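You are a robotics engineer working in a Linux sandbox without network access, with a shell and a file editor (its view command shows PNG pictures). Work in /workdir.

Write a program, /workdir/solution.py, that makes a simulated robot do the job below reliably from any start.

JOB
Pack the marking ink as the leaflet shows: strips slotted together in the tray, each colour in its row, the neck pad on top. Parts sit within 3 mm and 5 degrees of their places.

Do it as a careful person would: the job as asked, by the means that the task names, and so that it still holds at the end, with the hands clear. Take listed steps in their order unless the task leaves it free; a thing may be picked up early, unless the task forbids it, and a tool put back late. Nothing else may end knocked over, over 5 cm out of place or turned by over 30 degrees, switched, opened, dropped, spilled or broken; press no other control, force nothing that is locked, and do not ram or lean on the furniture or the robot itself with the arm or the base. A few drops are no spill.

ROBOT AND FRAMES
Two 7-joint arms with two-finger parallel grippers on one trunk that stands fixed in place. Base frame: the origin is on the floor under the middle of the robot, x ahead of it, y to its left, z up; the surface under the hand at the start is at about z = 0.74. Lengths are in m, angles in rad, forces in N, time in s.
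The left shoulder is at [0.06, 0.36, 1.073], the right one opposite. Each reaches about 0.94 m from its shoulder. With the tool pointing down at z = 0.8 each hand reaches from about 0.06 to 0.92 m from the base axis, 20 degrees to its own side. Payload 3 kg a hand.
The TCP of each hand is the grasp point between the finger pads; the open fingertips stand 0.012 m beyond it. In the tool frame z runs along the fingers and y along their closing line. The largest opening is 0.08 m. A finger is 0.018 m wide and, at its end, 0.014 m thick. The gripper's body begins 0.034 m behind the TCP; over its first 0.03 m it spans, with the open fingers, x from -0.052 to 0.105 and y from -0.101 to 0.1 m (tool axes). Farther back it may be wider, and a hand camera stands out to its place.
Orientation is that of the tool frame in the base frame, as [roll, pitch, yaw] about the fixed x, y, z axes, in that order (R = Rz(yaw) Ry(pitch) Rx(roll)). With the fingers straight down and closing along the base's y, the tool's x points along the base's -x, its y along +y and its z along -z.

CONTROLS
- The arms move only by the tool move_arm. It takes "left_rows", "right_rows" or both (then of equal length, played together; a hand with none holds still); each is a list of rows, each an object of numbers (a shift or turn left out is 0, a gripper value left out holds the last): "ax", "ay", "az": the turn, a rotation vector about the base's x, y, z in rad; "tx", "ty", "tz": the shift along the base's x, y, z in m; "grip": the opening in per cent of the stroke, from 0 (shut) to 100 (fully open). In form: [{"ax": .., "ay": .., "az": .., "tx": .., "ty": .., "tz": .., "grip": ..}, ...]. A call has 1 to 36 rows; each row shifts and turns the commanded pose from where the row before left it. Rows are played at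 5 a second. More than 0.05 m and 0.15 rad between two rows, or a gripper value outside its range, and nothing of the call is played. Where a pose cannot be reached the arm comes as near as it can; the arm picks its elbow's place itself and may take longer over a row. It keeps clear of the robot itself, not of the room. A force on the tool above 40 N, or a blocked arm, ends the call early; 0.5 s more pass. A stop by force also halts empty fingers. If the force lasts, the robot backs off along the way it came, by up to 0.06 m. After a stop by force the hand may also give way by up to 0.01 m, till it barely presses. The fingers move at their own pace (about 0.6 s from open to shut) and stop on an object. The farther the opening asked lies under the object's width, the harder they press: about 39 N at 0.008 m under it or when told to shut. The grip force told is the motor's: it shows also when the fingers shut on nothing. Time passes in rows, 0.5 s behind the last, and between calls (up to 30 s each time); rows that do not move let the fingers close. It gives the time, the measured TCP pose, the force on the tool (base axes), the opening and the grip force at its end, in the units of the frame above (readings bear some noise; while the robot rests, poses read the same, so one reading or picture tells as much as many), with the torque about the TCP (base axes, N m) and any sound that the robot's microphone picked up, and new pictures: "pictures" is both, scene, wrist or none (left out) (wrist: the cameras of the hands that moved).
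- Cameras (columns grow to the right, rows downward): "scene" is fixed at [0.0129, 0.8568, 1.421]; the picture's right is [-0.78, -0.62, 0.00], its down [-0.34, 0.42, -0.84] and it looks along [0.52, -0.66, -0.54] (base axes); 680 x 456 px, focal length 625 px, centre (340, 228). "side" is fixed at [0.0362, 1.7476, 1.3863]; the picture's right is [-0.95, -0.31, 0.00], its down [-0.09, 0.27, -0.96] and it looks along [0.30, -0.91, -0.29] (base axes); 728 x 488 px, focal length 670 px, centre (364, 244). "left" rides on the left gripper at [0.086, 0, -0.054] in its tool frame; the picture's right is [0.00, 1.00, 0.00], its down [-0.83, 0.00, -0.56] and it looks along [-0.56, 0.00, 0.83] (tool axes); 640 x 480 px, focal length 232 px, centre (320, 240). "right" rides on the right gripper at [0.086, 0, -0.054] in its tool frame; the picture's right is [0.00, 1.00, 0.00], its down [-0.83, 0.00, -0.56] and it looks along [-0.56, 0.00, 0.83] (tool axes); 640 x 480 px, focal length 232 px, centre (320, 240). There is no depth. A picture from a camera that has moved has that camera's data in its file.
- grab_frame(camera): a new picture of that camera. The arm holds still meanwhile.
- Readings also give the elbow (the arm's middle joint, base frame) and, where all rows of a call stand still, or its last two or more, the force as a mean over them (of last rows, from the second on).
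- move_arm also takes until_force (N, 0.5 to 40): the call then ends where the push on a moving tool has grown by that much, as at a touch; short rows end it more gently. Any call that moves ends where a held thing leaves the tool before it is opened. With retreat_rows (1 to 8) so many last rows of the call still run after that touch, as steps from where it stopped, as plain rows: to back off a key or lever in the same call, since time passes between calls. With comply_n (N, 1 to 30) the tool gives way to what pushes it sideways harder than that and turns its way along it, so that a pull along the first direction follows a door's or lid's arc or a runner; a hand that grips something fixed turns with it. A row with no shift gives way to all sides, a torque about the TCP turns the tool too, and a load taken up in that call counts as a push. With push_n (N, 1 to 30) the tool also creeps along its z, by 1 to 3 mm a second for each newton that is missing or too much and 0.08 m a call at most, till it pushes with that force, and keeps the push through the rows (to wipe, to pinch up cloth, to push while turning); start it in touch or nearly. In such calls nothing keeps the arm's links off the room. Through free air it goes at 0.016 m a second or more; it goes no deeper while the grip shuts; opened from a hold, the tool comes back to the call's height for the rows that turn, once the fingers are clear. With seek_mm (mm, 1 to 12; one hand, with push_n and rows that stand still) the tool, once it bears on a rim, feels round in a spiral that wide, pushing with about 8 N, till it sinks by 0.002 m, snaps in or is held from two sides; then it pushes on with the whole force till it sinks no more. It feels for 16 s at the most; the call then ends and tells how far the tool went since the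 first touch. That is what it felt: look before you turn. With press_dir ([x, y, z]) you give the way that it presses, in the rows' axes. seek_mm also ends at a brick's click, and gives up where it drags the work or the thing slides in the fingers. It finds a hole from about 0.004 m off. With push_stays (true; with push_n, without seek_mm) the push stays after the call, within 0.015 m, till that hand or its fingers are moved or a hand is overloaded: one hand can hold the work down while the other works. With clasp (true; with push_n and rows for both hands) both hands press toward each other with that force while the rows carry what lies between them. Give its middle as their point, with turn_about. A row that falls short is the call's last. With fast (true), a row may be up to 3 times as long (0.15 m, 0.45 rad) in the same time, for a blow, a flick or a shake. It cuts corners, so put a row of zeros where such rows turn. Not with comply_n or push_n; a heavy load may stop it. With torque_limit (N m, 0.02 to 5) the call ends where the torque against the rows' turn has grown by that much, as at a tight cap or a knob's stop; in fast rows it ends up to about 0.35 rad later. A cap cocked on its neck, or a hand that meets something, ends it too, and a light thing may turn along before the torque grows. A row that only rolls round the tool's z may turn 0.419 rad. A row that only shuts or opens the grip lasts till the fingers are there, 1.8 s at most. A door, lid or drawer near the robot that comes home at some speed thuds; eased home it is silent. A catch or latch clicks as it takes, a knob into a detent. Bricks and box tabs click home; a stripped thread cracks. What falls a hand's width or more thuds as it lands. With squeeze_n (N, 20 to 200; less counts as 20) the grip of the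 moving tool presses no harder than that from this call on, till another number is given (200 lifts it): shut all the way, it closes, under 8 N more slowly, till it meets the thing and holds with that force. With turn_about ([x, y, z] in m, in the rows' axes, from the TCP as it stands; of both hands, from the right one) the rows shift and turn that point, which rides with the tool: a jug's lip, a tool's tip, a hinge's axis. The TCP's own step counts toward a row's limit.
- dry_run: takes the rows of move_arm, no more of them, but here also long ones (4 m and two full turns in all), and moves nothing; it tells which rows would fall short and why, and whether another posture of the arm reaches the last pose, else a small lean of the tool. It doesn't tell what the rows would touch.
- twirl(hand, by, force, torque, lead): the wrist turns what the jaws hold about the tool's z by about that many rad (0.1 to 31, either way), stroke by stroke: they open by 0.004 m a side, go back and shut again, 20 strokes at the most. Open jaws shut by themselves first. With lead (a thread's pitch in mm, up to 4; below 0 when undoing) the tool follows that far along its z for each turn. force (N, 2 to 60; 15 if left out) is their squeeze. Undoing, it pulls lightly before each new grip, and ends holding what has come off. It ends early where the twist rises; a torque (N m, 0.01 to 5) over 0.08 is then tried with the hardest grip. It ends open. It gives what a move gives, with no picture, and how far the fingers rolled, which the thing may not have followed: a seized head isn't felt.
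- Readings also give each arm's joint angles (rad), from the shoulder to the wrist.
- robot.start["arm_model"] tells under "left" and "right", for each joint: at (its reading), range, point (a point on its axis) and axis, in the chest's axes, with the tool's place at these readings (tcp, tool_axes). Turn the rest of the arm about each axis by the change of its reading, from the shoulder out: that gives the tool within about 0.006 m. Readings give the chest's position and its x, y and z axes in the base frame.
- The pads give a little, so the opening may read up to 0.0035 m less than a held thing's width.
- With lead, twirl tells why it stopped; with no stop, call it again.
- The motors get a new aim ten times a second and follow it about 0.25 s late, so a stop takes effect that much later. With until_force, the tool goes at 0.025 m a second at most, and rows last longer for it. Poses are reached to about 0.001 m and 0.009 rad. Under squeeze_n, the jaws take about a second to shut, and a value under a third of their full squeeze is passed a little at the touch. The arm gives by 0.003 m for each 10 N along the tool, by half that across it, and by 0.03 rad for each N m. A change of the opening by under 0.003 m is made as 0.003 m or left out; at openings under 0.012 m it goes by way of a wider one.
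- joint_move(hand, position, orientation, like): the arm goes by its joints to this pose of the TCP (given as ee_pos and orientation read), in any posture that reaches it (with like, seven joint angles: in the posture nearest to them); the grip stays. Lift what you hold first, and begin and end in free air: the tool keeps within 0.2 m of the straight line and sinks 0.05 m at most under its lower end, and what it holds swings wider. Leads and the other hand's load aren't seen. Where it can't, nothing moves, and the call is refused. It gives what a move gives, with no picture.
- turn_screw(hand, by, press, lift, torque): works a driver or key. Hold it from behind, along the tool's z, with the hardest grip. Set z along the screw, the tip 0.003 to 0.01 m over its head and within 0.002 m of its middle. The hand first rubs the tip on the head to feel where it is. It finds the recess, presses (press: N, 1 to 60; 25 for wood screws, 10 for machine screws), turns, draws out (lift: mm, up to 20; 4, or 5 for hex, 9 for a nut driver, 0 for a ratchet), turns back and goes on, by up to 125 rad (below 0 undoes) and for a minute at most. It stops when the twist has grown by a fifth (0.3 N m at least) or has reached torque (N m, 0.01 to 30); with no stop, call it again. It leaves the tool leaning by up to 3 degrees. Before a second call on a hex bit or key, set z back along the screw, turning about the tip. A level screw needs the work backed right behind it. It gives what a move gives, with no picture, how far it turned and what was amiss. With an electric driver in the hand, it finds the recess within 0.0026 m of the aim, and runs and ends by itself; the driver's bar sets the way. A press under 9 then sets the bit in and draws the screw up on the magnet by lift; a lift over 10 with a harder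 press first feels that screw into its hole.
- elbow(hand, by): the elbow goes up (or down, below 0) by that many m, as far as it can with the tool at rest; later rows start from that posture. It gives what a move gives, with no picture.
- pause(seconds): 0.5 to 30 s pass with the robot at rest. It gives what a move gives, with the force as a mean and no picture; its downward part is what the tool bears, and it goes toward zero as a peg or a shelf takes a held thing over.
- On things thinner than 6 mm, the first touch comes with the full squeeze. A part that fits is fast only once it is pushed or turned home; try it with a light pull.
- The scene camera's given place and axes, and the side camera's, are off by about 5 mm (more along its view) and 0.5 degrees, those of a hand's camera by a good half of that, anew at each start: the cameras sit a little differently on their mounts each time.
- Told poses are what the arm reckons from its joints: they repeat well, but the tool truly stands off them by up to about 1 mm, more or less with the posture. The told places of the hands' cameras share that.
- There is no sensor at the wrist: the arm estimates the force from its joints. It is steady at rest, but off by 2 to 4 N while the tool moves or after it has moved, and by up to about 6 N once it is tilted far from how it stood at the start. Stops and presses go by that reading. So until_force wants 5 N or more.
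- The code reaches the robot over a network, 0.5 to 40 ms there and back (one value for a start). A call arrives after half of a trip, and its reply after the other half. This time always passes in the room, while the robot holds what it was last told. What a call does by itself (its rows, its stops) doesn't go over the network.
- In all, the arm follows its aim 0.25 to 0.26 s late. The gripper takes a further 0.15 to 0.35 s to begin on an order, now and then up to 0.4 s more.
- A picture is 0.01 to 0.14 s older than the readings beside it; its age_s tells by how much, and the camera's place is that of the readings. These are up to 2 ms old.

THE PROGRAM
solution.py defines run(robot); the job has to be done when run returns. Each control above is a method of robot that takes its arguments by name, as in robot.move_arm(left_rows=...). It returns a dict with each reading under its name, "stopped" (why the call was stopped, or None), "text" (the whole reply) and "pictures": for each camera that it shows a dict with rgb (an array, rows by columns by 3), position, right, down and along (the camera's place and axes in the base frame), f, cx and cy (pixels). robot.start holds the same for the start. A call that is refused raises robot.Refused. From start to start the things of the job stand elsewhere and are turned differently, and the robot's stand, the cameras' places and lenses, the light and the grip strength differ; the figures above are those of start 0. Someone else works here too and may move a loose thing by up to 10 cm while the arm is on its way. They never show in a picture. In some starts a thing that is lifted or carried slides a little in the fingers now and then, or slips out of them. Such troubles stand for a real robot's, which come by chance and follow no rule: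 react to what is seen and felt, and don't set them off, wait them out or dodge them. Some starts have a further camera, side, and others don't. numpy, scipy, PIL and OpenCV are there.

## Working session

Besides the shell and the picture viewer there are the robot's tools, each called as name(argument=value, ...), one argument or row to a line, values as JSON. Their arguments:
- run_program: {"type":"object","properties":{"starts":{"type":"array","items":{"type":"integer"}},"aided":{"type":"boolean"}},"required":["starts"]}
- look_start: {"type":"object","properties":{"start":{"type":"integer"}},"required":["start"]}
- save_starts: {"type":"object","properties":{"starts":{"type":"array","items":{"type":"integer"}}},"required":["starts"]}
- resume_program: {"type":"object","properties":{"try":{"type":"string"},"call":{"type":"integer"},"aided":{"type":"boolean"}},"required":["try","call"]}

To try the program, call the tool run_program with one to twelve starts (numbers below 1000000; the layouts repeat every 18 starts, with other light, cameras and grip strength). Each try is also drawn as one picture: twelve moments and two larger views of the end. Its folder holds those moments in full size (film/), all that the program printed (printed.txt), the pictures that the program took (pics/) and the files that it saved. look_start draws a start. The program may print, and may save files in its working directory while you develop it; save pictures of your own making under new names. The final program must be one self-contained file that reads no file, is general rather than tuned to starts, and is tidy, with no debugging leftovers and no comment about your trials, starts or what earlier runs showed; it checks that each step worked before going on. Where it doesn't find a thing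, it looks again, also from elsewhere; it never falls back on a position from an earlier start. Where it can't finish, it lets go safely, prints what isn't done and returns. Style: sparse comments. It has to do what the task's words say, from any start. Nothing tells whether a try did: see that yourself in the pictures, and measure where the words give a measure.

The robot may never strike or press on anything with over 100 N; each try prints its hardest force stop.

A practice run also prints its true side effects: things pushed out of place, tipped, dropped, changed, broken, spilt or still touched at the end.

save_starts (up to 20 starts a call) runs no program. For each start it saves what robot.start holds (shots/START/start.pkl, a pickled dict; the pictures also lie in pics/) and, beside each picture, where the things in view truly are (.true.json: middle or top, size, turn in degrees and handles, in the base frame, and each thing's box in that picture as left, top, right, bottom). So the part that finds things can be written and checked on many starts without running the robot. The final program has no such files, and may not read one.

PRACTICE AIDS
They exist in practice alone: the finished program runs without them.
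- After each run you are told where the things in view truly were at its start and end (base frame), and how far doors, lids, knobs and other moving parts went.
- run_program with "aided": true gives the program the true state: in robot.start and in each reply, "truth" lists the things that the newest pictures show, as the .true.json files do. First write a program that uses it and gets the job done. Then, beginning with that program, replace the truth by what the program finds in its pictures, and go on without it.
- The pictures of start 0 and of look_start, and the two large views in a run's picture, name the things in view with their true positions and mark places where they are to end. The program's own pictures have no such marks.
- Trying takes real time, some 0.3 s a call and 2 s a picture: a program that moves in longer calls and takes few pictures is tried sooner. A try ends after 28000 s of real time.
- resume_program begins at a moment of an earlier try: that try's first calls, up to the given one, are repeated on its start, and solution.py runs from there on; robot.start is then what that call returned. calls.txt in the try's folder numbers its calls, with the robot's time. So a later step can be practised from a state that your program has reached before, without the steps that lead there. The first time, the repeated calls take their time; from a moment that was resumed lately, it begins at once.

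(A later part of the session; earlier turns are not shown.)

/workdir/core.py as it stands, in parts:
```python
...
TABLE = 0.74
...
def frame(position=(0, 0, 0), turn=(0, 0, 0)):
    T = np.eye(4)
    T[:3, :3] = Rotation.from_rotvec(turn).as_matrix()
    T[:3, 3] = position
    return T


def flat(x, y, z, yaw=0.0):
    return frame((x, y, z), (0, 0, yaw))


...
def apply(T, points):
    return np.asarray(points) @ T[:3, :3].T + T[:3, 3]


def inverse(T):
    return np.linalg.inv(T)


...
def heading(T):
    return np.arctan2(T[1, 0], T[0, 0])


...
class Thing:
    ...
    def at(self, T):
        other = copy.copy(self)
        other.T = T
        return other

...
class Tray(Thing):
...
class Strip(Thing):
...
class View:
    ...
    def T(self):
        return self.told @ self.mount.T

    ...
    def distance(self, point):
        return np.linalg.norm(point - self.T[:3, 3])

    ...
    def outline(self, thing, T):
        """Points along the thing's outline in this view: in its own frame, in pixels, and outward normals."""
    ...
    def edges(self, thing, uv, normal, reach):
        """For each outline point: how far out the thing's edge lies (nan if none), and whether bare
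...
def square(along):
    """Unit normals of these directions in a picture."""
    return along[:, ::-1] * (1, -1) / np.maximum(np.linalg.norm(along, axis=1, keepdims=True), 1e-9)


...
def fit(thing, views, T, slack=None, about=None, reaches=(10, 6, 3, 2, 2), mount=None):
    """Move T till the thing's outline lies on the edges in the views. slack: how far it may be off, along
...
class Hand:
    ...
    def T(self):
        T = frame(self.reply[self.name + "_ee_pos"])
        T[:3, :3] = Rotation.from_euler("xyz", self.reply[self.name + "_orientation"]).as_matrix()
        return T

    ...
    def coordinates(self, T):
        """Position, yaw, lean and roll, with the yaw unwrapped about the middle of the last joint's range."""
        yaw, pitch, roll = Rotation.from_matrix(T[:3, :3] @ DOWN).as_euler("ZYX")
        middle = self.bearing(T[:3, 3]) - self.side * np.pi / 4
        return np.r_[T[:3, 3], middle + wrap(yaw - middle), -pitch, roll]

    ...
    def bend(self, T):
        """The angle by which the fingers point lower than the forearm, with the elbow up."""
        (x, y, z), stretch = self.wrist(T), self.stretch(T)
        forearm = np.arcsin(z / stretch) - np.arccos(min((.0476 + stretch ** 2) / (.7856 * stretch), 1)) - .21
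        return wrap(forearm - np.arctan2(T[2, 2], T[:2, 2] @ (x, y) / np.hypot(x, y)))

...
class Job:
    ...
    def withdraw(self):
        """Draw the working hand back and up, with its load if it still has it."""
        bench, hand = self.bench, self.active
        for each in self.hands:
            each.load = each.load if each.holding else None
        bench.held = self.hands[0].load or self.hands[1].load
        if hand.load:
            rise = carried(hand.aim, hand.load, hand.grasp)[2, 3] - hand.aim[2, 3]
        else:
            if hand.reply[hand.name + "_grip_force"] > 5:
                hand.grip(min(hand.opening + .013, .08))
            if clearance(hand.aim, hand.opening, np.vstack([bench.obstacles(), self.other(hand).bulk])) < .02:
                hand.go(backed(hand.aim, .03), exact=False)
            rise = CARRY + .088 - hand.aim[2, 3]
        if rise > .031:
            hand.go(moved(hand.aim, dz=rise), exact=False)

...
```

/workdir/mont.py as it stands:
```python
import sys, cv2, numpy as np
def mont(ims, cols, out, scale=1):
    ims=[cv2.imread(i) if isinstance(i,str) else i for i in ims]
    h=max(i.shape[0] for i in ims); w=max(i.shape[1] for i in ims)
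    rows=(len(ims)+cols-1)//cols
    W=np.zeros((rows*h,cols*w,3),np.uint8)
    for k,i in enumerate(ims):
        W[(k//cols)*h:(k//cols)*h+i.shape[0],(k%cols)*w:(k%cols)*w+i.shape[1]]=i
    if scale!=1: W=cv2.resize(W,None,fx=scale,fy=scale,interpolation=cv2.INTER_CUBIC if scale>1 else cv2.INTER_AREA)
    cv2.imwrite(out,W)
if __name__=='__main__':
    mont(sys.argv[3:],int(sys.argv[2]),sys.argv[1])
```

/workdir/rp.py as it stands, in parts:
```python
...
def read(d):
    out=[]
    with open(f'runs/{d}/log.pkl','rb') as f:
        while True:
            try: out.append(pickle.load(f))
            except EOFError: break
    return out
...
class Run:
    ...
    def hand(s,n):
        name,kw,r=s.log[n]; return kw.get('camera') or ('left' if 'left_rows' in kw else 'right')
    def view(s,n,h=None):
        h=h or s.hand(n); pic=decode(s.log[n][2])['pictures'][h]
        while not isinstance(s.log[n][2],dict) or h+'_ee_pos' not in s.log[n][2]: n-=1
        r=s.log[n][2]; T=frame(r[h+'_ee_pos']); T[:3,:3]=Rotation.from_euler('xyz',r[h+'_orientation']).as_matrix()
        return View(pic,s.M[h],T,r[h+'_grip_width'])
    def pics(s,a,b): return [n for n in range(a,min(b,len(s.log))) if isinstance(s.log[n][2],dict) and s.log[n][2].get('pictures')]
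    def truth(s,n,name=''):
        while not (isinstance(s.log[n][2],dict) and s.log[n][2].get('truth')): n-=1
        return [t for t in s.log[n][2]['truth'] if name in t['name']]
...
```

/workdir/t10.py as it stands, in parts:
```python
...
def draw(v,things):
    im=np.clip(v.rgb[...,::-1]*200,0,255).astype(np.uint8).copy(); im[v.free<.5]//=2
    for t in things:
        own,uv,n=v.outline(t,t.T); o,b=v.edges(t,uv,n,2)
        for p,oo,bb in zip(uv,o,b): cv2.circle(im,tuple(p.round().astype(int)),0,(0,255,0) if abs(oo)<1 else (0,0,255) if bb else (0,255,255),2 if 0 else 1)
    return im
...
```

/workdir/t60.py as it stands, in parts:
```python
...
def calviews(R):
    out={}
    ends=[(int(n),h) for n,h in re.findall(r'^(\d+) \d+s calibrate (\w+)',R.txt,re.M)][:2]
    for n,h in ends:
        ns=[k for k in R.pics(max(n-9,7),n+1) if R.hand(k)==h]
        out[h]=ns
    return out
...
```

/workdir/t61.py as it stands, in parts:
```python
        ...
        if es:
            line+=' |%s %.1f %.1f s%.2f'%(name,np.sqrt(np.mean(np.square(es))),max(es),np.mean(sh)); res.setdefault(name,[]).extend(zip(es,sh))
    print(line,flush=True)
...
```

View /workdir/v/a.png

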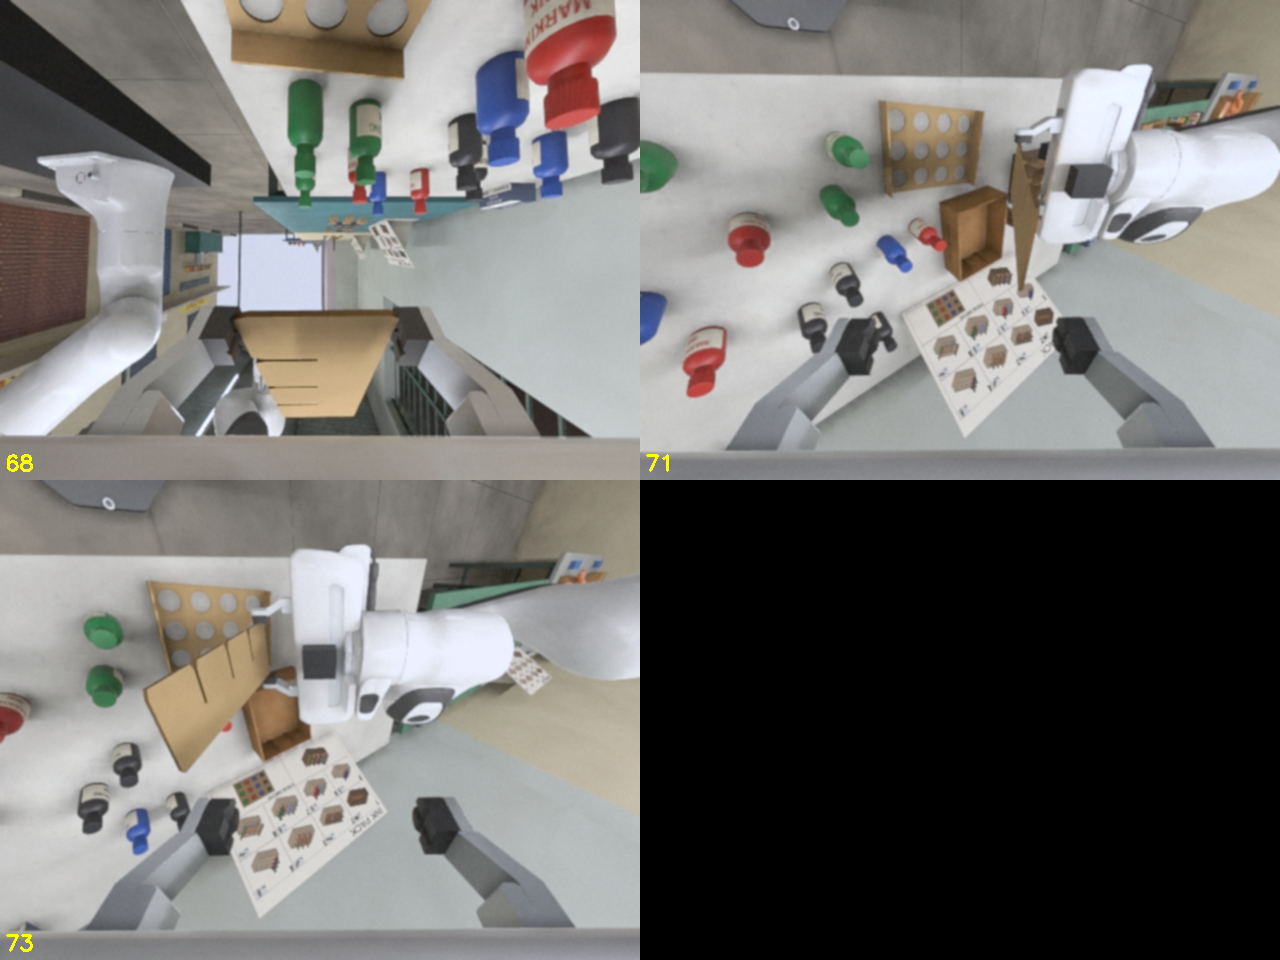

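```bash
cd /workdir && python - <<'E'
from rp import *
R=Run('021_start51')
class Rob: start=R.log[0][2]
h=Hand(Rob(),'left')
for n in list(range(64,69))+list(range(74,78))+[80,84,88,92]:
    name,kw,r=R.log[n]
    if isinstance(r,dict) and 'left_joint angles' in r and name!='dry_run':
        h.reply=r; print(n,name,[k for k in kw if 'rows' in k],np.round(h.coordinates(h.T),2),np.round(r['left_joint angles'],2),(r.get('stopped') or '')[:40], r['text'][:120] if n in (75,) else '')
    else: print(n,name,str(r)[:60] if not isinstance(r,dict) else r['text'][:80])
print([j['range'] for j in R.log[0][2]['arm_model']['left']['joints']] if 'joints' in R.log[0][2]['arm_model']['left'] else R.log[0][2]['arm_model']['left'].keys())
E
```

```text
64 move_arm ['left_rows'] [ 0.72  0.23  0.8   1.59 -0.2   0.05] [-0.28  0.84  0.5   1.7  -0.25  0.71  1.85]  
65 move_arm ['left_rows'] [ 0.72  0.23  0.8   1.59 -0.2   0.05] [-0.28  0.84  0.5   1.7  -0.25  0.71  1.85]  
66 move_arm ['left_rows'] [ 0.72  0.23  0.9   1.59 -0.2   0.05] [-0.35  0.66  0.59  1.71 -0.18  0.88  1.84]  
67 dry_run every row is in reach
68 move_arm ['left_rows'] [ 0.46  0.05  0.96 -1.57  0.92  0.01] [-0.62  0.7   0.96  2.12 -2.37 -0.51  1.06]  
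74 move_arm ['right_rows'] [ 0.46  0.05  0.96 -1.57  0.92  0.01] [-0.62  0.7   0.96  2.12 -2.37 -0.51  1.06]  
75 move_arm ['left_rows'] [ 0.4   0.25  1.03 -0.87  0.52  0.  ] [-2.46  0.3   2.54  2.48 -2.77 -0.57  2.06]  clock: 145.0
left_ee_pos: [0.4011, 0.2488, 1.028]
left_orientation: [3.14, 0.52, 2.271]
left_contact_force: [1.1, -1.0, 
76 joint_move it found no way there; nothing moved
77 move_arm ['right_rows'] [ 0.4   0.25  1.03 -0.87  0.52  0.  ] [-2.46  0.3   2.54  2.48 -2.77 -0.57  2.06]  
80 move_arm ['left_rows'] [ 0.4   0.25  1.03 -0.87  0.51  0.01] [-2.48  0.3   2.56  2.47 -2.8  -0.57  2.09]  
84 move_arm ['left_rows'] [ 0.41  0.26  1.02 -0.84  0.5   0.02] [-2.56  0.27  2.64  2.47 -2.77 -0.57  2.09]  
88 move_arm ['left_rows'] [ 0.41  0.26  1.02 -0.83  0.49  0.03] [-2.61  0.26  2.67  2.47 -2.77 -0.57  2.09]  
92 move_arm ['left_rows'] [ 0.41  0.26  1.02 -0.8   0.47  0.03] [-2.75  0.24  2.8   2.46 -2.74 -0.57  2.09]  
dict_keys(['at', 'range', 'point', 'axis', 'slides', 'tcp', 'tool_axes'])
```

```bash
cd /workdir && cat > t63.py <<'E'
from rp import *
import glob,os
rows=[]
for d in sorted(glob.glob('runs/01[5-9]_*')+glob.glob('runs/02*')):
    if not os.path.exists(d+'/dbg.txt'): continue
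    ns=[int(n) for n in re.findall(r'^(\d+) \d+s hand_over',open(d+'/dbg.txt').read(),re.M)+re.findall(r'TROUBLE (\d+) \S+ hand_over the \w+ \w+ does',open(d+'/dbg.txt').read())]
    if not ns: continue
    R=Run(os.path.basename(d))
    class Rob: start=R.log[0][2]
    for n in ns:
        k=max([k for k in range(n-8,n+1) if R.log[k][1].get('squeeze_n')] or [n]); r=R.log[k][2]
        for nm in ('left','right'):
            h=Hand(Rob(),nm); h.reply=r; c=h.coordinates(h.T); q=r[nm+'_joint angles']
            z=h.T[:3,2]*(1,h.side,1)
            rows.append((abs(q[4]),'%s:%d %s z%s yaw%.1f lean%.2f roll%.2f bend%.2f q3 %.1f q5 %.1f q6 %.1f'%(d[5:8]+d[-2:],n,nm[0],np.round(z,2),c[3]*h.side,c[4],c[5],h.bend(h.T),q[2]*h.side,q[4]*h.side,q[5])))
rows.sort(reverse=True); print(len(rows)); print('\n'.join(r[1] for r in rows[:14])); print('\n'.join(r[1] for r in rows[14::8]))
E
python t63.py
```

```text
62
02151:74 l z[ 0.01 -0.8  -0.6 ] yaw-1.6 lean0.92 roll0.01 bend-0.07 q3 1.0 q5 -2.4 q6 -0.5
02151:101 l z[ 0.  -0.8 -0.6] yaw-1.6 lean0.93 roll0.00 bend-0.05 q3 0.9 q5 -2.3 q6 -0.5
01756:240 l z[ 0.41 -0.77 -0.49] yaw-1.0 lean1.06 roll-0.05 bend-0.59 q3 1.3 q5 2.2 q6 1.1
01640:95 l z[ 0.23 -0.83 -0.51] yaw0.1 lean0.34 roll-1.00 bend-0.65 q3 1.2 q5 2.1 q6 0.9
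02167:437 l z[ 0.33 -0.6  -0.73] yaw-1.1 lean0.75 roll0.00 bend-0.16 q3 1.3 q5 1.9 q6 1.1
01643:76 l z[ 0.18 -0.93 -0.31] yaw1.0 lean-1.14 roll-0.73 bend-0.72 q3 1.6 q5 1.9 q6 0.8
02144:232 r z[ 0.   -0.87 -0.5 ] yaw-1.6 lean1.05 roll-0.00 bend-0.15 q3 -1.3 q5 -1.7 q6 1.0
01756:343 l z[-0.41 -0.74 -0.53] yaw1.1 lean-1.01 roll0.00 bend0.89 q3 1.6 q5 1.6 q6 1.9
01534:170 r z[ 0.28 -0.5  -0.82] yaw0.4 lean0.06 roll0.61 bend0.22 q3 -1.2 q5 -1.6 q6 1.2
02144:218 r z[-0.   -0.83 -0.56] yaw-1.6 lean0.97 roll0.00 bend-0.08 q3 -1.5 q5 -1.6 q6 0.9
01534:184 l z[-0.   -0.88 -0.48] yaw-1.6 lean1.07 roll-0.01 bend-0.13 q3 0.8 q5 1.6 q6 1.0
01641:155 l z[ 0.   -0.88 -0.48] yaw-1.6 lean1.07 roll0.01 bend-0.14 q3 0.5 q5 1.6 q6 0.9
01534:170 l z[-0.31 -0.76 -0.57] yaw1.1 lean-0.96 roll-0.10 bend0.69 q3 1.7 q5 1.6 q6 1.7
02149:279 l z[ 0.32 -0.6  -0.74] yaw-1.1 lean0.74 roll0.00 bend-0.15 q3 0.6 q5 1.6 q6 0.3
02167:423 l z[ 0.   -0.84 -0.54] yaw-1.6 lean1.00 roll0.00 bend-0.12 q3 0.9 q5 1.6 q6 0.8
01534:184 r z[ 0.   -0.48 -0.88] yaw-1.6 lean0.50 roll0.00 bend0.55 q3 -1.3 q5 -1.4 q6 1.3
02167:423 r z[-0.   -0.53 -0.85] yaw0.0 lean-0.01 roll0.56 bend0.55 q3 -1.0 q5 -1.0 q6 0.9
02147:117 r z[-0.37 -0.67 -0.64] yaw1.1 lean-0.88 roll-0.00 bend0.99 q3 -0.3 q5 -0.9 q6 1.2
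01638:78 r z[-0.36 -0.66 -0.66] yaw1.1 lean-0.85 roll0.00 bend0.98 q3 -0.7 q5 -0.9 q6 1.2
01534:88 r z[-0.36 -0.66 -0.66] yaw1.1 lean-0.85 roll0.00 bend0.99 q3 -1.1 q5 -0.8 q6 1.1
```

```bash
cd /workdir && python - <<'E'
from rp import *
R=Run('021_start51')
vs=[R.view(n) for n in (68,71,73)]
S=Strip(True); S.astray=True; G=vs[0].tool
t=R.truth(74,'long')[1]
best=[]
for g in S.grasps:
    if g.use=='lift':
        T=G@inverse(g.T); best.append((np.linalg.norm(apply(T,(0,0,.033))-t['centre']),g,T))
best.sort(key=lambda b:b[0]); ims=[]
for d,g,T in best[:4]:
    m=fit(S,vs,T,(.005,.002,.005,.1,.15,.05),G,(24,16,10,6,3,2,2))
    print('x%.0f l%.2f'%(g.T[0,3]*1000,np.arcsin(g.T[0,2])),'off %.0f'%(d*1000),apply(T,(0,0,.033)).round(3),'elev %.0f'%np.degrees(np.arcsin(abs(T[2,0]))),'->',apply(m.T,(0,0,.033)).round(3),'%.0f'%np.degrees(np.arcsin(abs(m.T[2,0]))),m.hits,round(m.share,2),round(m.clash,2))
    if abs(np.arcsin(g.T[0,2])-.25)<.01 and not ims: ims=[draw(v,[S.at(T),S.at(m.T)]) for v in vs]
mont(ims,3,'v/a.png')
E
```

```text
x-80 l0.00 off 7 [ 0.458 -0.009  1.012] elev 53 -> [ 0.461 -0.014  1.009] 44 358 0.84 0.0
x-80 l0.00 off 7 [ 0.458 -0.009  1.012] elev 53 -> [ 0.461 -0.014  1.009] 44 315 0.74 0.0
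x-83 l0.25 off 16 [ 0.458 -0.025  0.997] elev 39 -> [ 0.467 -0.021  1.   ] 37 177 0.37 0.23
x-83 l0.25 off 16 [ 0.458 -0.025  0.997] elev 39 -> [ 0.466 -0.018  0.999] 37 178 0.37 0.23
```

View /workdir/v/a.png

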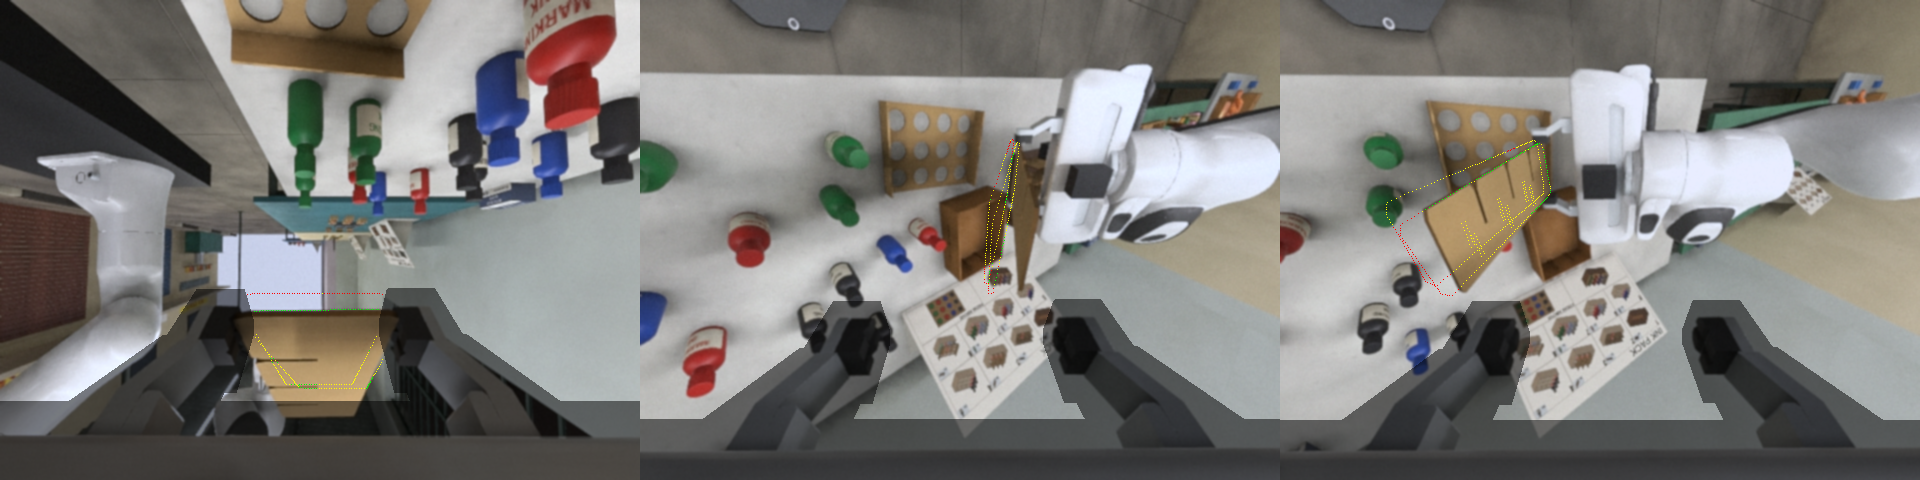

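```bash
cd /workdir && python - <<'E'
from rp import *
R=Run('021_start51')
print([(n,R.log[n][2].get('left_grip_width')) for n in (65,66,68,74,101) if isinstance(R.log[n][2],dict)], [(n,R.log[n][0]) for n in range(69,75)])
vs=[R.view(n) for n in (68,71,73)]+[R.view(74)]
S=Strip(True); S.astray=True; G=vs[0].tool
for g in S.grasps:
    if g.use=='lift' and abs(g.T[0,3]+.0805)<.001:
        T=G@inverse(g.T@frame((0,0,.008)))
        for nv in (3,4):
          for piv in (0,-.15,.15):
            T0=G@frame(turn=(0,piv,0))@inverse(G)@T
            m=fit(S,vs[:nv],T0,(.005,.002,.005,.1,.15,.05),G,(24,16,10,6,3,2,2))
            print(nv,piv,apply(m.T,(0,0,.033)).round(3),'%.0f'%np.degrees(np.arcsin(abs(m.T[2,0]))),m.hits,round(m.share,2),round(m.clash,2))
E
```

```text
[(65, 0.0652), (66, 0.0655), (68, 0.0652), (74, 0.0652), (101, 0.0652)] [(69, 'dry_run'), (70, 'dry_run'), (71, 'move_arm'), (72, 'dry_run'), (73, 'move_arm'), (74, 'move_arm')]
3 0 [ 0.461 -0.014  1.009] 44 359 0.84 0.0
3 -0.15 [4.640e-01 1.000e-03 1.031e+00] 65 124 0.28 0.46
3 0.15 [ 0.461 -0.014  1.009] 44 357 0.83 0.0
4 0 [ 0.454 -0.012  1.021] 53 173 0.34 0.37
4 -0.15 [ 4.620e-01 -1.000e-03  1.031e+00] 65 114 0.19 0.6
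4 0.15 [ 0.461 -0.014  1.009] 44 457 0.81 0.0
3 0 [ 0.461 -0.014  1.009] 44 313 0.73 0.0
3 -0.15 [4.63e-01 1.00e-03 1.03e+00] 64 119 0.27 0.45
3 0.15 [ 0.461 -0.014  1.009] 44 310 0.72 0.0
4 0 [ 0.454 -0.011  1.021] 53 175 0.34 0.36
4 -0.15 [ 0.462 -0.     1.031] 65 107 0.18 0.59
4 0.15 [ 0.461 -0.014  1.009] 44 414 0.73 0.0
```

```bash
cd /workdir && sed -n 40,100p src/a_geom.py; grep -n "coordinates" src/*.py | cut -c1-140; cat t58.py; sed -n '/^27 .*read_leaflet/,/^80 .*survey/p' runs/021_start50/dbg.txt | cut -c1-150
```

```text
def frame(position=(0, 0, 0), turn=(0, 0, 0)):
    T = np.eye(4)
    T[:3, :3] = Rotation.from_rotvec(turn).as_matrix()
    T[:3, 3] = position
    return T


def flat(x, y, z, yaw=0.0):
    return frame((x, y, z), (0, 0, yaw))


def tool(position, yaw=0.0, lean=0.0, roll=0.0):
    """Fingers down; at yaw 0 the camera is on the robot's side, and lean tips the fingers away from it."""
    T = frame(position)
    T[:3, :3] = Rotation.from_euler("ZYX", [yaw, -lean, roll]).as_matrix() @ DOWN
    return T


def moved(T, dx=0.0, dy=0.0, dz=0.0):
    return frame((dx, dy, dz)) @ T


def apply(T, points):
    return np.asarray(points) @ T[:3, :3].T + T[:3, 3]


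def inverse(T):
    return np.linalg.inv(T)


def twist(T):
    return np.r_[T[:3, 3], Rotation.from_matrix(T[:3, :3]).as_rotvec()]


def heading(T):
    return np.arctan2(T[1, 0], T[0, 0])


def apart(A, B):
    return np.linalg.norm(A[:3, 3] - B[:3, 3])


def unit(vector):
    return vector / max(np.linalg.norm(vector), 1e-9)


def grid(xs, ys, zs):
    return np.array(list(itertools.product(xs, ys, zs)), float)


def lathe(profile, count=24):
    a = np.linspace(0, 2 * np.pi, count, endpoint=False)
    return np.vstack([np.c_[r * np.cos(a), r * np.sin(a), np.full(count, z)] for r, z in profile])


def border(hx, hy, z, step):
    xs, ys = (np.linspace(-h, h, int(2 * h / step) + 2) for h in (hx, hy))
    return np.vstack([grid(xs, (-hy, hy), [z]), grid((-hx, hx), ys[1:-1], [z])])


src/d_hand.py:77:    def coordinates(self, T):
src/d_hand.py:111:        a, b = self.coordinates(A), self.coordinates(B)
src/f_job.py:54:        middle = (hand.coordinates(start) + hand.coordinates(goal)) / 2
src/z_debug.py:70:_wrap(Job, 'choose', lambda s, r, *a, **k: None if not r else '== %s %s grasp %.2f lean %.2f/%.2f roll %.2f pick %.3f put 
src/z_debug.py:103:        job.move(hand, tool(spot[:3, 3] + (0, 0, .15), hand.coordinates(hand.aim)[3], hand.coordinates(hand.aim)[4] + .5)
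# offline: plan every layout through
from offl import *
import multiprocessing as mp
def one(k):
    B=copy.deepcopy(LAY[k]); j=job_for(B); out=[]; worst=0
    for stage in B.stages:
        while places:=[p for p in stage if not p.part]:
            th=j.next_things(places[0].name); tg=[B.tray.T@p.at for p in places]
            p=j.choose(th,tg)
            if not p:
                p=j.choose(th); r=p and j.rests(p.thing,tg); out.append(places[0].name[:3]+(':relay' if r else ':FAIL')); i=0
                if not p: return k,out
            else: i=p.index; worst=max(worst,p.grasp.cost+p.hand.strain(p.pick)+p.hand.strain(p.put))
            j.active=p.hand; B.remove(p.thing); places[i].part=p.thing
    return k,out,round(float(worst),1)
if __name__=='__main__':
    with mp.Pool(2) as p: print(p.map(one,range(18),1))
27 43s read_leaflet ['black', 'blue', 'red', 'green']
29 75s choose == right green bottle grasp 0.00 lean -0.26/-0.26 roll 0.00 pick 0.267 put 0.000
30 79s refresh green bottle (0.3713,-0.3503,0.7467,63.3) s0.46 c0.50 h19 d5.5
!! TROUBLE 30 79.0 step the green bottle is not where it was
35 93s locate tray (0.6467,0.0910,0.7400,-97.8) s0.60 c0.00 h195
35 93s locate leaflet (0.7988,0.1369,0.7400,-1.1) s0.78 c0.04 h135
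35 93s locate strip rack (0.6239,0.3604,0.7400,-87.1) s0.64 c0.04 h427
35 93s locate neck pad (0.4054,0.1329,0.7400,88.9) s0.48 c0.01 h645
35 93s take_stock False 
56 126s locate tray (0.6446,0.0978,0.7400,-96.8) s0.45 c0.06 h327
56 126s locate leaflet (0.7988,0.1369,0.7400,-1.1) s0.58 c0.09 h136
56 126s locate strip rack (0.6239,0.3604,0.7400,-87.1) s0.60 c0.04 h433
56 126s locate neck pad (0.4029,0.1357,0.7400,89.2) s0.44 c0.01 h1295
56 126s take_stock True nec0.402,0.134!z0.758,t1,h119
58 141s settle UNWOUND
80 171s locate tray (0.6485,0.0912,0.7400,-97.6) s0.46 c0.04 h1041
80 171s locate leaflet (0.7982,0.1401,0.7400,-1.4) s0.45 c0.04 h255
80 171s locate strip rack (0.6260,0.3622,0.7400,-86.9) s0.60 c0.04 h1229
80 171s locate neck pad (0.4074,0.1342,0.7400,88.4) s0.64 c0.01 h5228
80 171s take_stock True 
80 171s survey odd: [] seen 
```

```bash
cd /workdir && head -8 runs/021_start50/dbg.txt | cut -c1-150; grep -h calibrate runs/021*/dbg.txt; grep "refresh tray" runs/021_start50/dbg.txt | cut -c1-100 | head -5; python t60.py runs/021_start50 runs/021_start47 runs/021_start49
```

```text
16 26s calibrate right [0.1 -0.2 -1.8 3.6 2.6 0.1] -0.06
27 43s calibrate left [1.3 -2.4 2.9 2.4 0.4 2.3] 0.08
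27 43s locate tray (0.6480,0.0938,0.7400,82.4) s0.71 c0.00 h2418
27 43s locate leaflet (0.7979,0.1393,0.7400,-0.7) s0.59 c0.02 h636
27 43s locate strip rack (0.6246,0.3633,0.7400,-86.8) s0.56 c0.11 h1578
27 43s locate neck pad (0.4071,0.1335,0.7400,88.5) s0.55 c0.01 h2251
27 43s take_stock True gre0.378,-0.334!z0.793,t15,h67
27 43s read_leaflet ['black', 'blue', 'red', 'green']
16 26s calibrate right [-0.1 0.5 0.7 -2.1 2.1 0.3] -0.28
27 44s calibrate left [0.3 0.9 2.9 -0.2 1.9 1.4] -0.31
16 27s calibrate right [0.0 2.2 -5.1 -6.2 -2.7 -7.8] -0.10
27 44s calibrate left [-2.2 2.0 -1.4 2.9 0.1 -0.1] -0.06
16 27s calibrate right [-2.7 -3.3 -0.4 1.6 -1.4 -4.8] -0.00
27 44s calibrate left [0.3 2.3 0.5 -6.7 1.8 -4.4] -0.34
16 26s calibrate right [0.1 -0.2 -1.8 3.6 2.6 0.1] -0.06
27 43s calibrate left [1.3 -2.4 2.9 2.4 0.4 2.3] 0.08
16 27s calibrate right [-2.6 -5.0 -1.5 0.0 3.2 2.8] -0.40
27 45s calibrate left [2.1 0.8 0.3 -0.7 -3.6 3.9] -0.06
16 28s calibrate right [3.4 -2.0 5.2 -0.1 -1.3 -0.3] -0.12
27 46s calibrate left [3.5 -0.5 2.7 2.3 1.6 -0.6] -0.17
87 196s refresh tray (0.6491,0.0927,0.7400,-97.8) s0.82 c0.00 h190 d1.6
91 204s refresh tray (0.6508,0.0920,0.7400,-98.2) s0.64 c0.00 h214 d1.8
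98 215s refresh tray (0.6486,0.0917,0.7400,-98.2) s0.73 c0.00 h166 d2.2
181 382s refresh tray (0.6469,0.0864,0.7400,-96.5) s0.96 c0.00 h222 d2.1
187 393s refresh tray (0.6524,0.0883,0.7400,-97.3) s0.95 c0.00 h313 d3.7
start50 r 5 z-0.6 |none 0.29 |z 0.28  -1.1 |f 0.29   1.7 |k 0.29   2.8 |zfk 0.28  -1.1  -1.0   1.0
start50 l 5 z0.1 |none 0.32 |z 0.32   0.1 |f 0.32   6.3 |k 0.32  -3.8 |zfk 0.32   0.1   6.1  -2.6
start47 r 5 z-0.4 |none 0.33 |z 0.33  -0.4 |f 0.32   6.8 |k 0.32  -4.7 |zfk 0.32  -0.2   5.2  -4.0
start47 l 5 z-0.1 |none 0.26 |z 0.26  -0.3 |f 0.26  -1.0 |k 0.26  -0.7 |zfk 0.26  -0.5  -2.3  -2.0
start49 r 5 z0.2 |none 0.26 |z 0.26   0.3 |f 0.26  -0.6 |k 0.26  -2.6 |zfk 0.26   0.0  -1.0  -2.7
start49 l 5 z-0.2 |none 0.30 |z 0.30   0.1 |f 0.30   3.1 |k 0.29  -6.2 |zfk 0.29  -0.3   0.4  -6.4
```

```bash
cd /workdir && python - <<'E'
from rp import *
R=Run('021_start50')
out=[]
for n in R.pics(1,100):
    t=R.truth(n,'tray')
    if not t: continue
    t=t[0]; v=R.view(n); T=flat(*t['centre'][:2],TABLE,np.radians(t['yaw'])); m=fit(Tray(),[v],T)
    if m.hits>40: out.append('%d%s d%.2f e%s s%.2f a%.2f'%(n,R.hand(n)[0],v.distance(T[:3,3]),np.round(1000*(m.T-T)[:2,3],1),m.share,R.log[n][2]['pictures'][R.hand(n)]['age_s']))
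print(' | '.join(out))
E
```

```text
2l d0.54 e[ 2.7 -5.9] s0.89 a0.14 | 3l d0.40 e[ 1.8 -2.1] s0.95 a0.12 | 5r d0.60 e[-2.   1.4] s0.86 a0.13 | 6r d0.47 e[-1.9 -3.3] s0.83 a0.12 | 8r d0.33 e[-0.1 -0.6] s0.98 a0.14 | 10r d0.27 e[-0.2 -1.1] s0.99 a0.13 | 12r d0.30 e[-0.1 -0.8] s1.00 a0.14 | 14r d0.28 e[-0.3 -0.7] s0.96 a0.12 | 16r d0.33 e[-0.1 -0.8] s0.99 a0.12 | 19l d0.32 e[ 1.3 -1.3] s1.00 a0.14 | 21l d0.27 e[ 1.1 -1. ] s0.99 a0.11 | 23l d0.30 e[ 1.2 -1.2] s0.99 a0.12 | 25l d0.27 e[ 1.1 -1.3] s0.98 a0.11 | 27l d0.32 e[ 1.4 -1.1] s0.96 a0.14 | 31r d0.54 e[-0.5  2.9] s0.98 a0.14 | 34l d0.58 e[-0.3 -4.9] s0.93 a0.12 | 35l d0.48 e[ 2.5 -4.1] s0.80 a0.13 | 42r d0.63 e[-2.2  4.5] s1.00 a0.12 | 50r d0.41 e[-2.6  2.6] s0.99 a0.11 | 60l d0.45 e[ 4.8 -5.2] s0.84 a0.11 | 62l d0.43 e[ 5.3 -2.4] s0.81 a0.12 | 64l d0.44 e[ 3.6 -3.9] s1.00 a0.12 | 66l d0.40 e[ 3.4 -2.1] s0.94 a0.14 | 68l d0.39 e[ 1.1 -3.8] s0.99 a0.13 | 70l d0.29 e[ 1.3 -1.6] s0.97 a0.13 | 72l d0.42 e[ 2.9 -4.6] s0.88 a0.13 | 74l d0.52 e[ 7.6 -8.9] s0.98 a0.13 | 76l d0.53 e[ 3.1 -3.9] s0.89 a0.11 | 78l d0.50 e[ 3.8 -3.7] s1.00 a0.12 | 80l d0.29 e[ 2.2 -1.7] s0.95 a0.11 | 87l d0.26 e[ 2.1 -2.3] s0.81 a0.12 | 91l d0.24 e[ 2.8 -0.9] s0.64 a0.12 | 93l d0.43 e[-0.1 -5.2] s0.99 a0.13 | 98l d0.26 e[ 0.6 -1.2] s0.72 a0.12
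```

```bash
cd /workdir && cat > t64.py <<'E'
from rp import *
import glob,sys,os
from scipy.optimize import least_squares
from t60 import calviews
def gather(R,h,ns):
    data={}
    for n in ns:
        t=R.truth(n,'tray')
        if not t or R.log[n][2][h+'_grip_force']>5: continue
        t=t[0]; v=R.view(n); T=flat(*t['centre'][:2],TABLE,np.radians(t['yaw'])); tray=Tray(); m=fit(tray,[v],T)
        if m.hits<60 or m.share<.6: continue
        own,uv,nr=v.outline(tray,m.T); o,_=v.edges(tray,uv,nr,2); ok=np.isfinite(o)
        data[n]=(v,T,own[ok][::2],(uv[ok]+o[ok,None]*nr[ok])[::2],nr[ok][::2])
    return data
def resid(x,d,dT=None):
    v,T,own,uv,nr=d; T=flat(T[0,3]+x[0],T[1,3]+x[1],TABLE,heading(T)+x[2]) if dT is None else flat(T[0,3]+dT[0],T[1,3]+dT[1],TABLE,heading(T)+dT[2])
    q=apply(inverse(v.told@frame(x[3:6],x[6:9]))@T,own); p=q[:,:2]/q[:,2:]
    p=p*(1+x[10])*(1+x[11]*(p**2).sum(1,keepdims=True))
    return ((uv-v.centre-x[12:14]-v.f*p)*nr).sum(1)-x[9]
def cal(ds,use):
    u=np.r_[np.ones(10),use]
    f=lambda x:np.r_[np.concatenate([resid(x*u,d) for d in ds]),.5*x/np.r_[1,1,1,[.004]*3,[.006]*3,.3,.01,.01,1.5,1.5]]
    return least_squares(f,np.zeros(14),x_scale=np.r_[[.001]*9,.1,.001,.001,.3,.3],loss='soft_l1',f_scale=.3).x*u
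tot={}
for d in sys.argv[1:]:
    R=Run(os.path.basename(d))
    if not R.log[0][2].get('truth'): continue
    for h,ns in calviews(R).items():
        D=gather(R,h,[n for n in R.pics(1,200) if R.hand(n)==h][:45])
        near=[D[n] for n in ns if n in D]; far=[D[n] for n in D if n<7]; rest=[D[n] for n in D if n>27]
        line='%s %s n%d'%(R.d[1:3]+R.d[-2:],h[0],len(rest))
        if len(rest)<3: continue
        for name,ds,use in (('cur',near,(0,0,0,0)),('+far',near+far,(0,0,0,0)),('+f',near+far,(1,0,0,0)),('+fk',near+far,(1,1,0,0)),('+fkc',near+far,(1,1,1,1))):
            x=cal(ds,use); es=[]
            for dd in rest:
                s=least_squares(lambda y:resid(x,dd,y),np.zeros(3),x_scale=.001,loss='soft_l1',f_scale=.3); es.append(1000*np.hypot(*s.x[:2])); tot.setdefault(name,[]).append((es[-1],dd[0].distance(dd[1][:3,3])))
            line+=' |%s %.1f'%(name,np.sqrt(np.mean(np.square(es))))+(' (%.0f %.0f)'%tuple(1000*x[10:12]) if name=='+fk' else '')
        print(line,flush=True)
for k,v in tot.items():
    v=np.array(v); print(k,*['%s rms %.2f p95 %.2f'%(nm,np.sqrt(np.mean(v[s,0]**2)),np.percentile(v[s,0],95)) for nm,s in (('near',v[:,1]<.3),('far',v[:,1]>=.3))])
E
(python t64.py runs/021_start* runs/019_start* > v/o1.txt &  python t64.py runs/017_start* runs/020_start* > v/o2.txt; wait); cat v/o1.txt; tail -5 v/o2.txt
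```

```text
2144 r n6 |cur 2.1 |+far 1.0 |+f 0.9 |+fk 0.9 (7 1) |+fkc 1.0
2144 l n27 |cur 0.8 |+far 0.7 |+f 0.6 |+fk 0.6 (4 1) |+fkc 0.6
2147 r n13 |cur 3.0 |+far 2.5 |+f 2.6 |+fk 2.6 (7 -1) |+fkc 2.6
2147 l n11 |cur 2.0 |+far 1.5 |+f 1.4 |+fk 1.5 (-3 1) |+fkc 1.4
2149 r n7 |cur 1.7 |+far 1.1 |+f 1.1 |+fk 1.1 (3 -1) |+fkc 1.1
2149 l n21 |cur 1.7 |+far 0.9 |+f 0.8 |+fk 0.8 (6 0) |+fkc 0.8
2150 r n7 |cur 2.6 |+far 1.0 |+f 1.0 |+fk 1.0 (-1 1) |+fkc 1.0
2150 l n18 |cur 5.4 |+far 3.8 |+f 3.3 |+fk 3.3 (8 0) |+fkc 3.1
2151 l n11 |cur 2.8 |+far 1.5 |+f 1.5 |+fk 1.4 (1 -0) |+fkc 1.6
2167 r n6 |cur 2.6 |+far 2.8 |+f 2.8 |+fk 2.8 (-1 1) |+fkc 2.7
2167 l n15 |cur 2.0 |+far 1.3 |+f 1.3 |+fk 1.3 (0 0) |+fkc 1.2
1951 l n16 |cur 1.6 |+far 1.2 |+f 1.2 |+fk 1.2 (-2 -4) |+fkc 1.2
1958 r n12 |cur 1.5 |+far 1.4 |+f 1.4 |+fk 1.4 (2 0) |+fkc 1.4
1958 l n15 |cur 1.3 |+far 1.0 |+f 0.9 |+fk 1.0 (4 -1) |+fkc 1.0
1959 r n27 |cur 1.7 |+far 1.3 |+f 1.3 |+fk 1.3 (0 -2) |+fkc 1.3
1959 l n22 |cur 1.2 |+far 0.8 |+f 0.8 |+fk 0.8 (2 -1) |+fkc 0.8
cur near rms 1.04 p95 2.19 far rms 2.50 p95 4.89
+far near rms 0.91 p95 1.52 far rms 1.76 p95 3.81
+f near rms 0.93 p95 1.51 far rms 1.65 p95 3.39
+fk near rms 0.92 p95 1.51 far rms 1.65 p95 3.40
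+fkc near rms 0.93 p95 1.55 far rms 1.62 p95 3.24
cur near rms 1.15 p95 2.06 far rms 2.09 p95 3.60
+far near rms 1.08 p95 1.99 far rms 1.63 p95 3.14
+f near rms 1.08 p95 1.95 far rms 1.71 p95 3.09
+fk near rms 1.09 p95 1.97 far rms 1.71 p95 2.90
+fkc near rms 1.11 p95 1.97 far rms 1.73 p95 3.20
```

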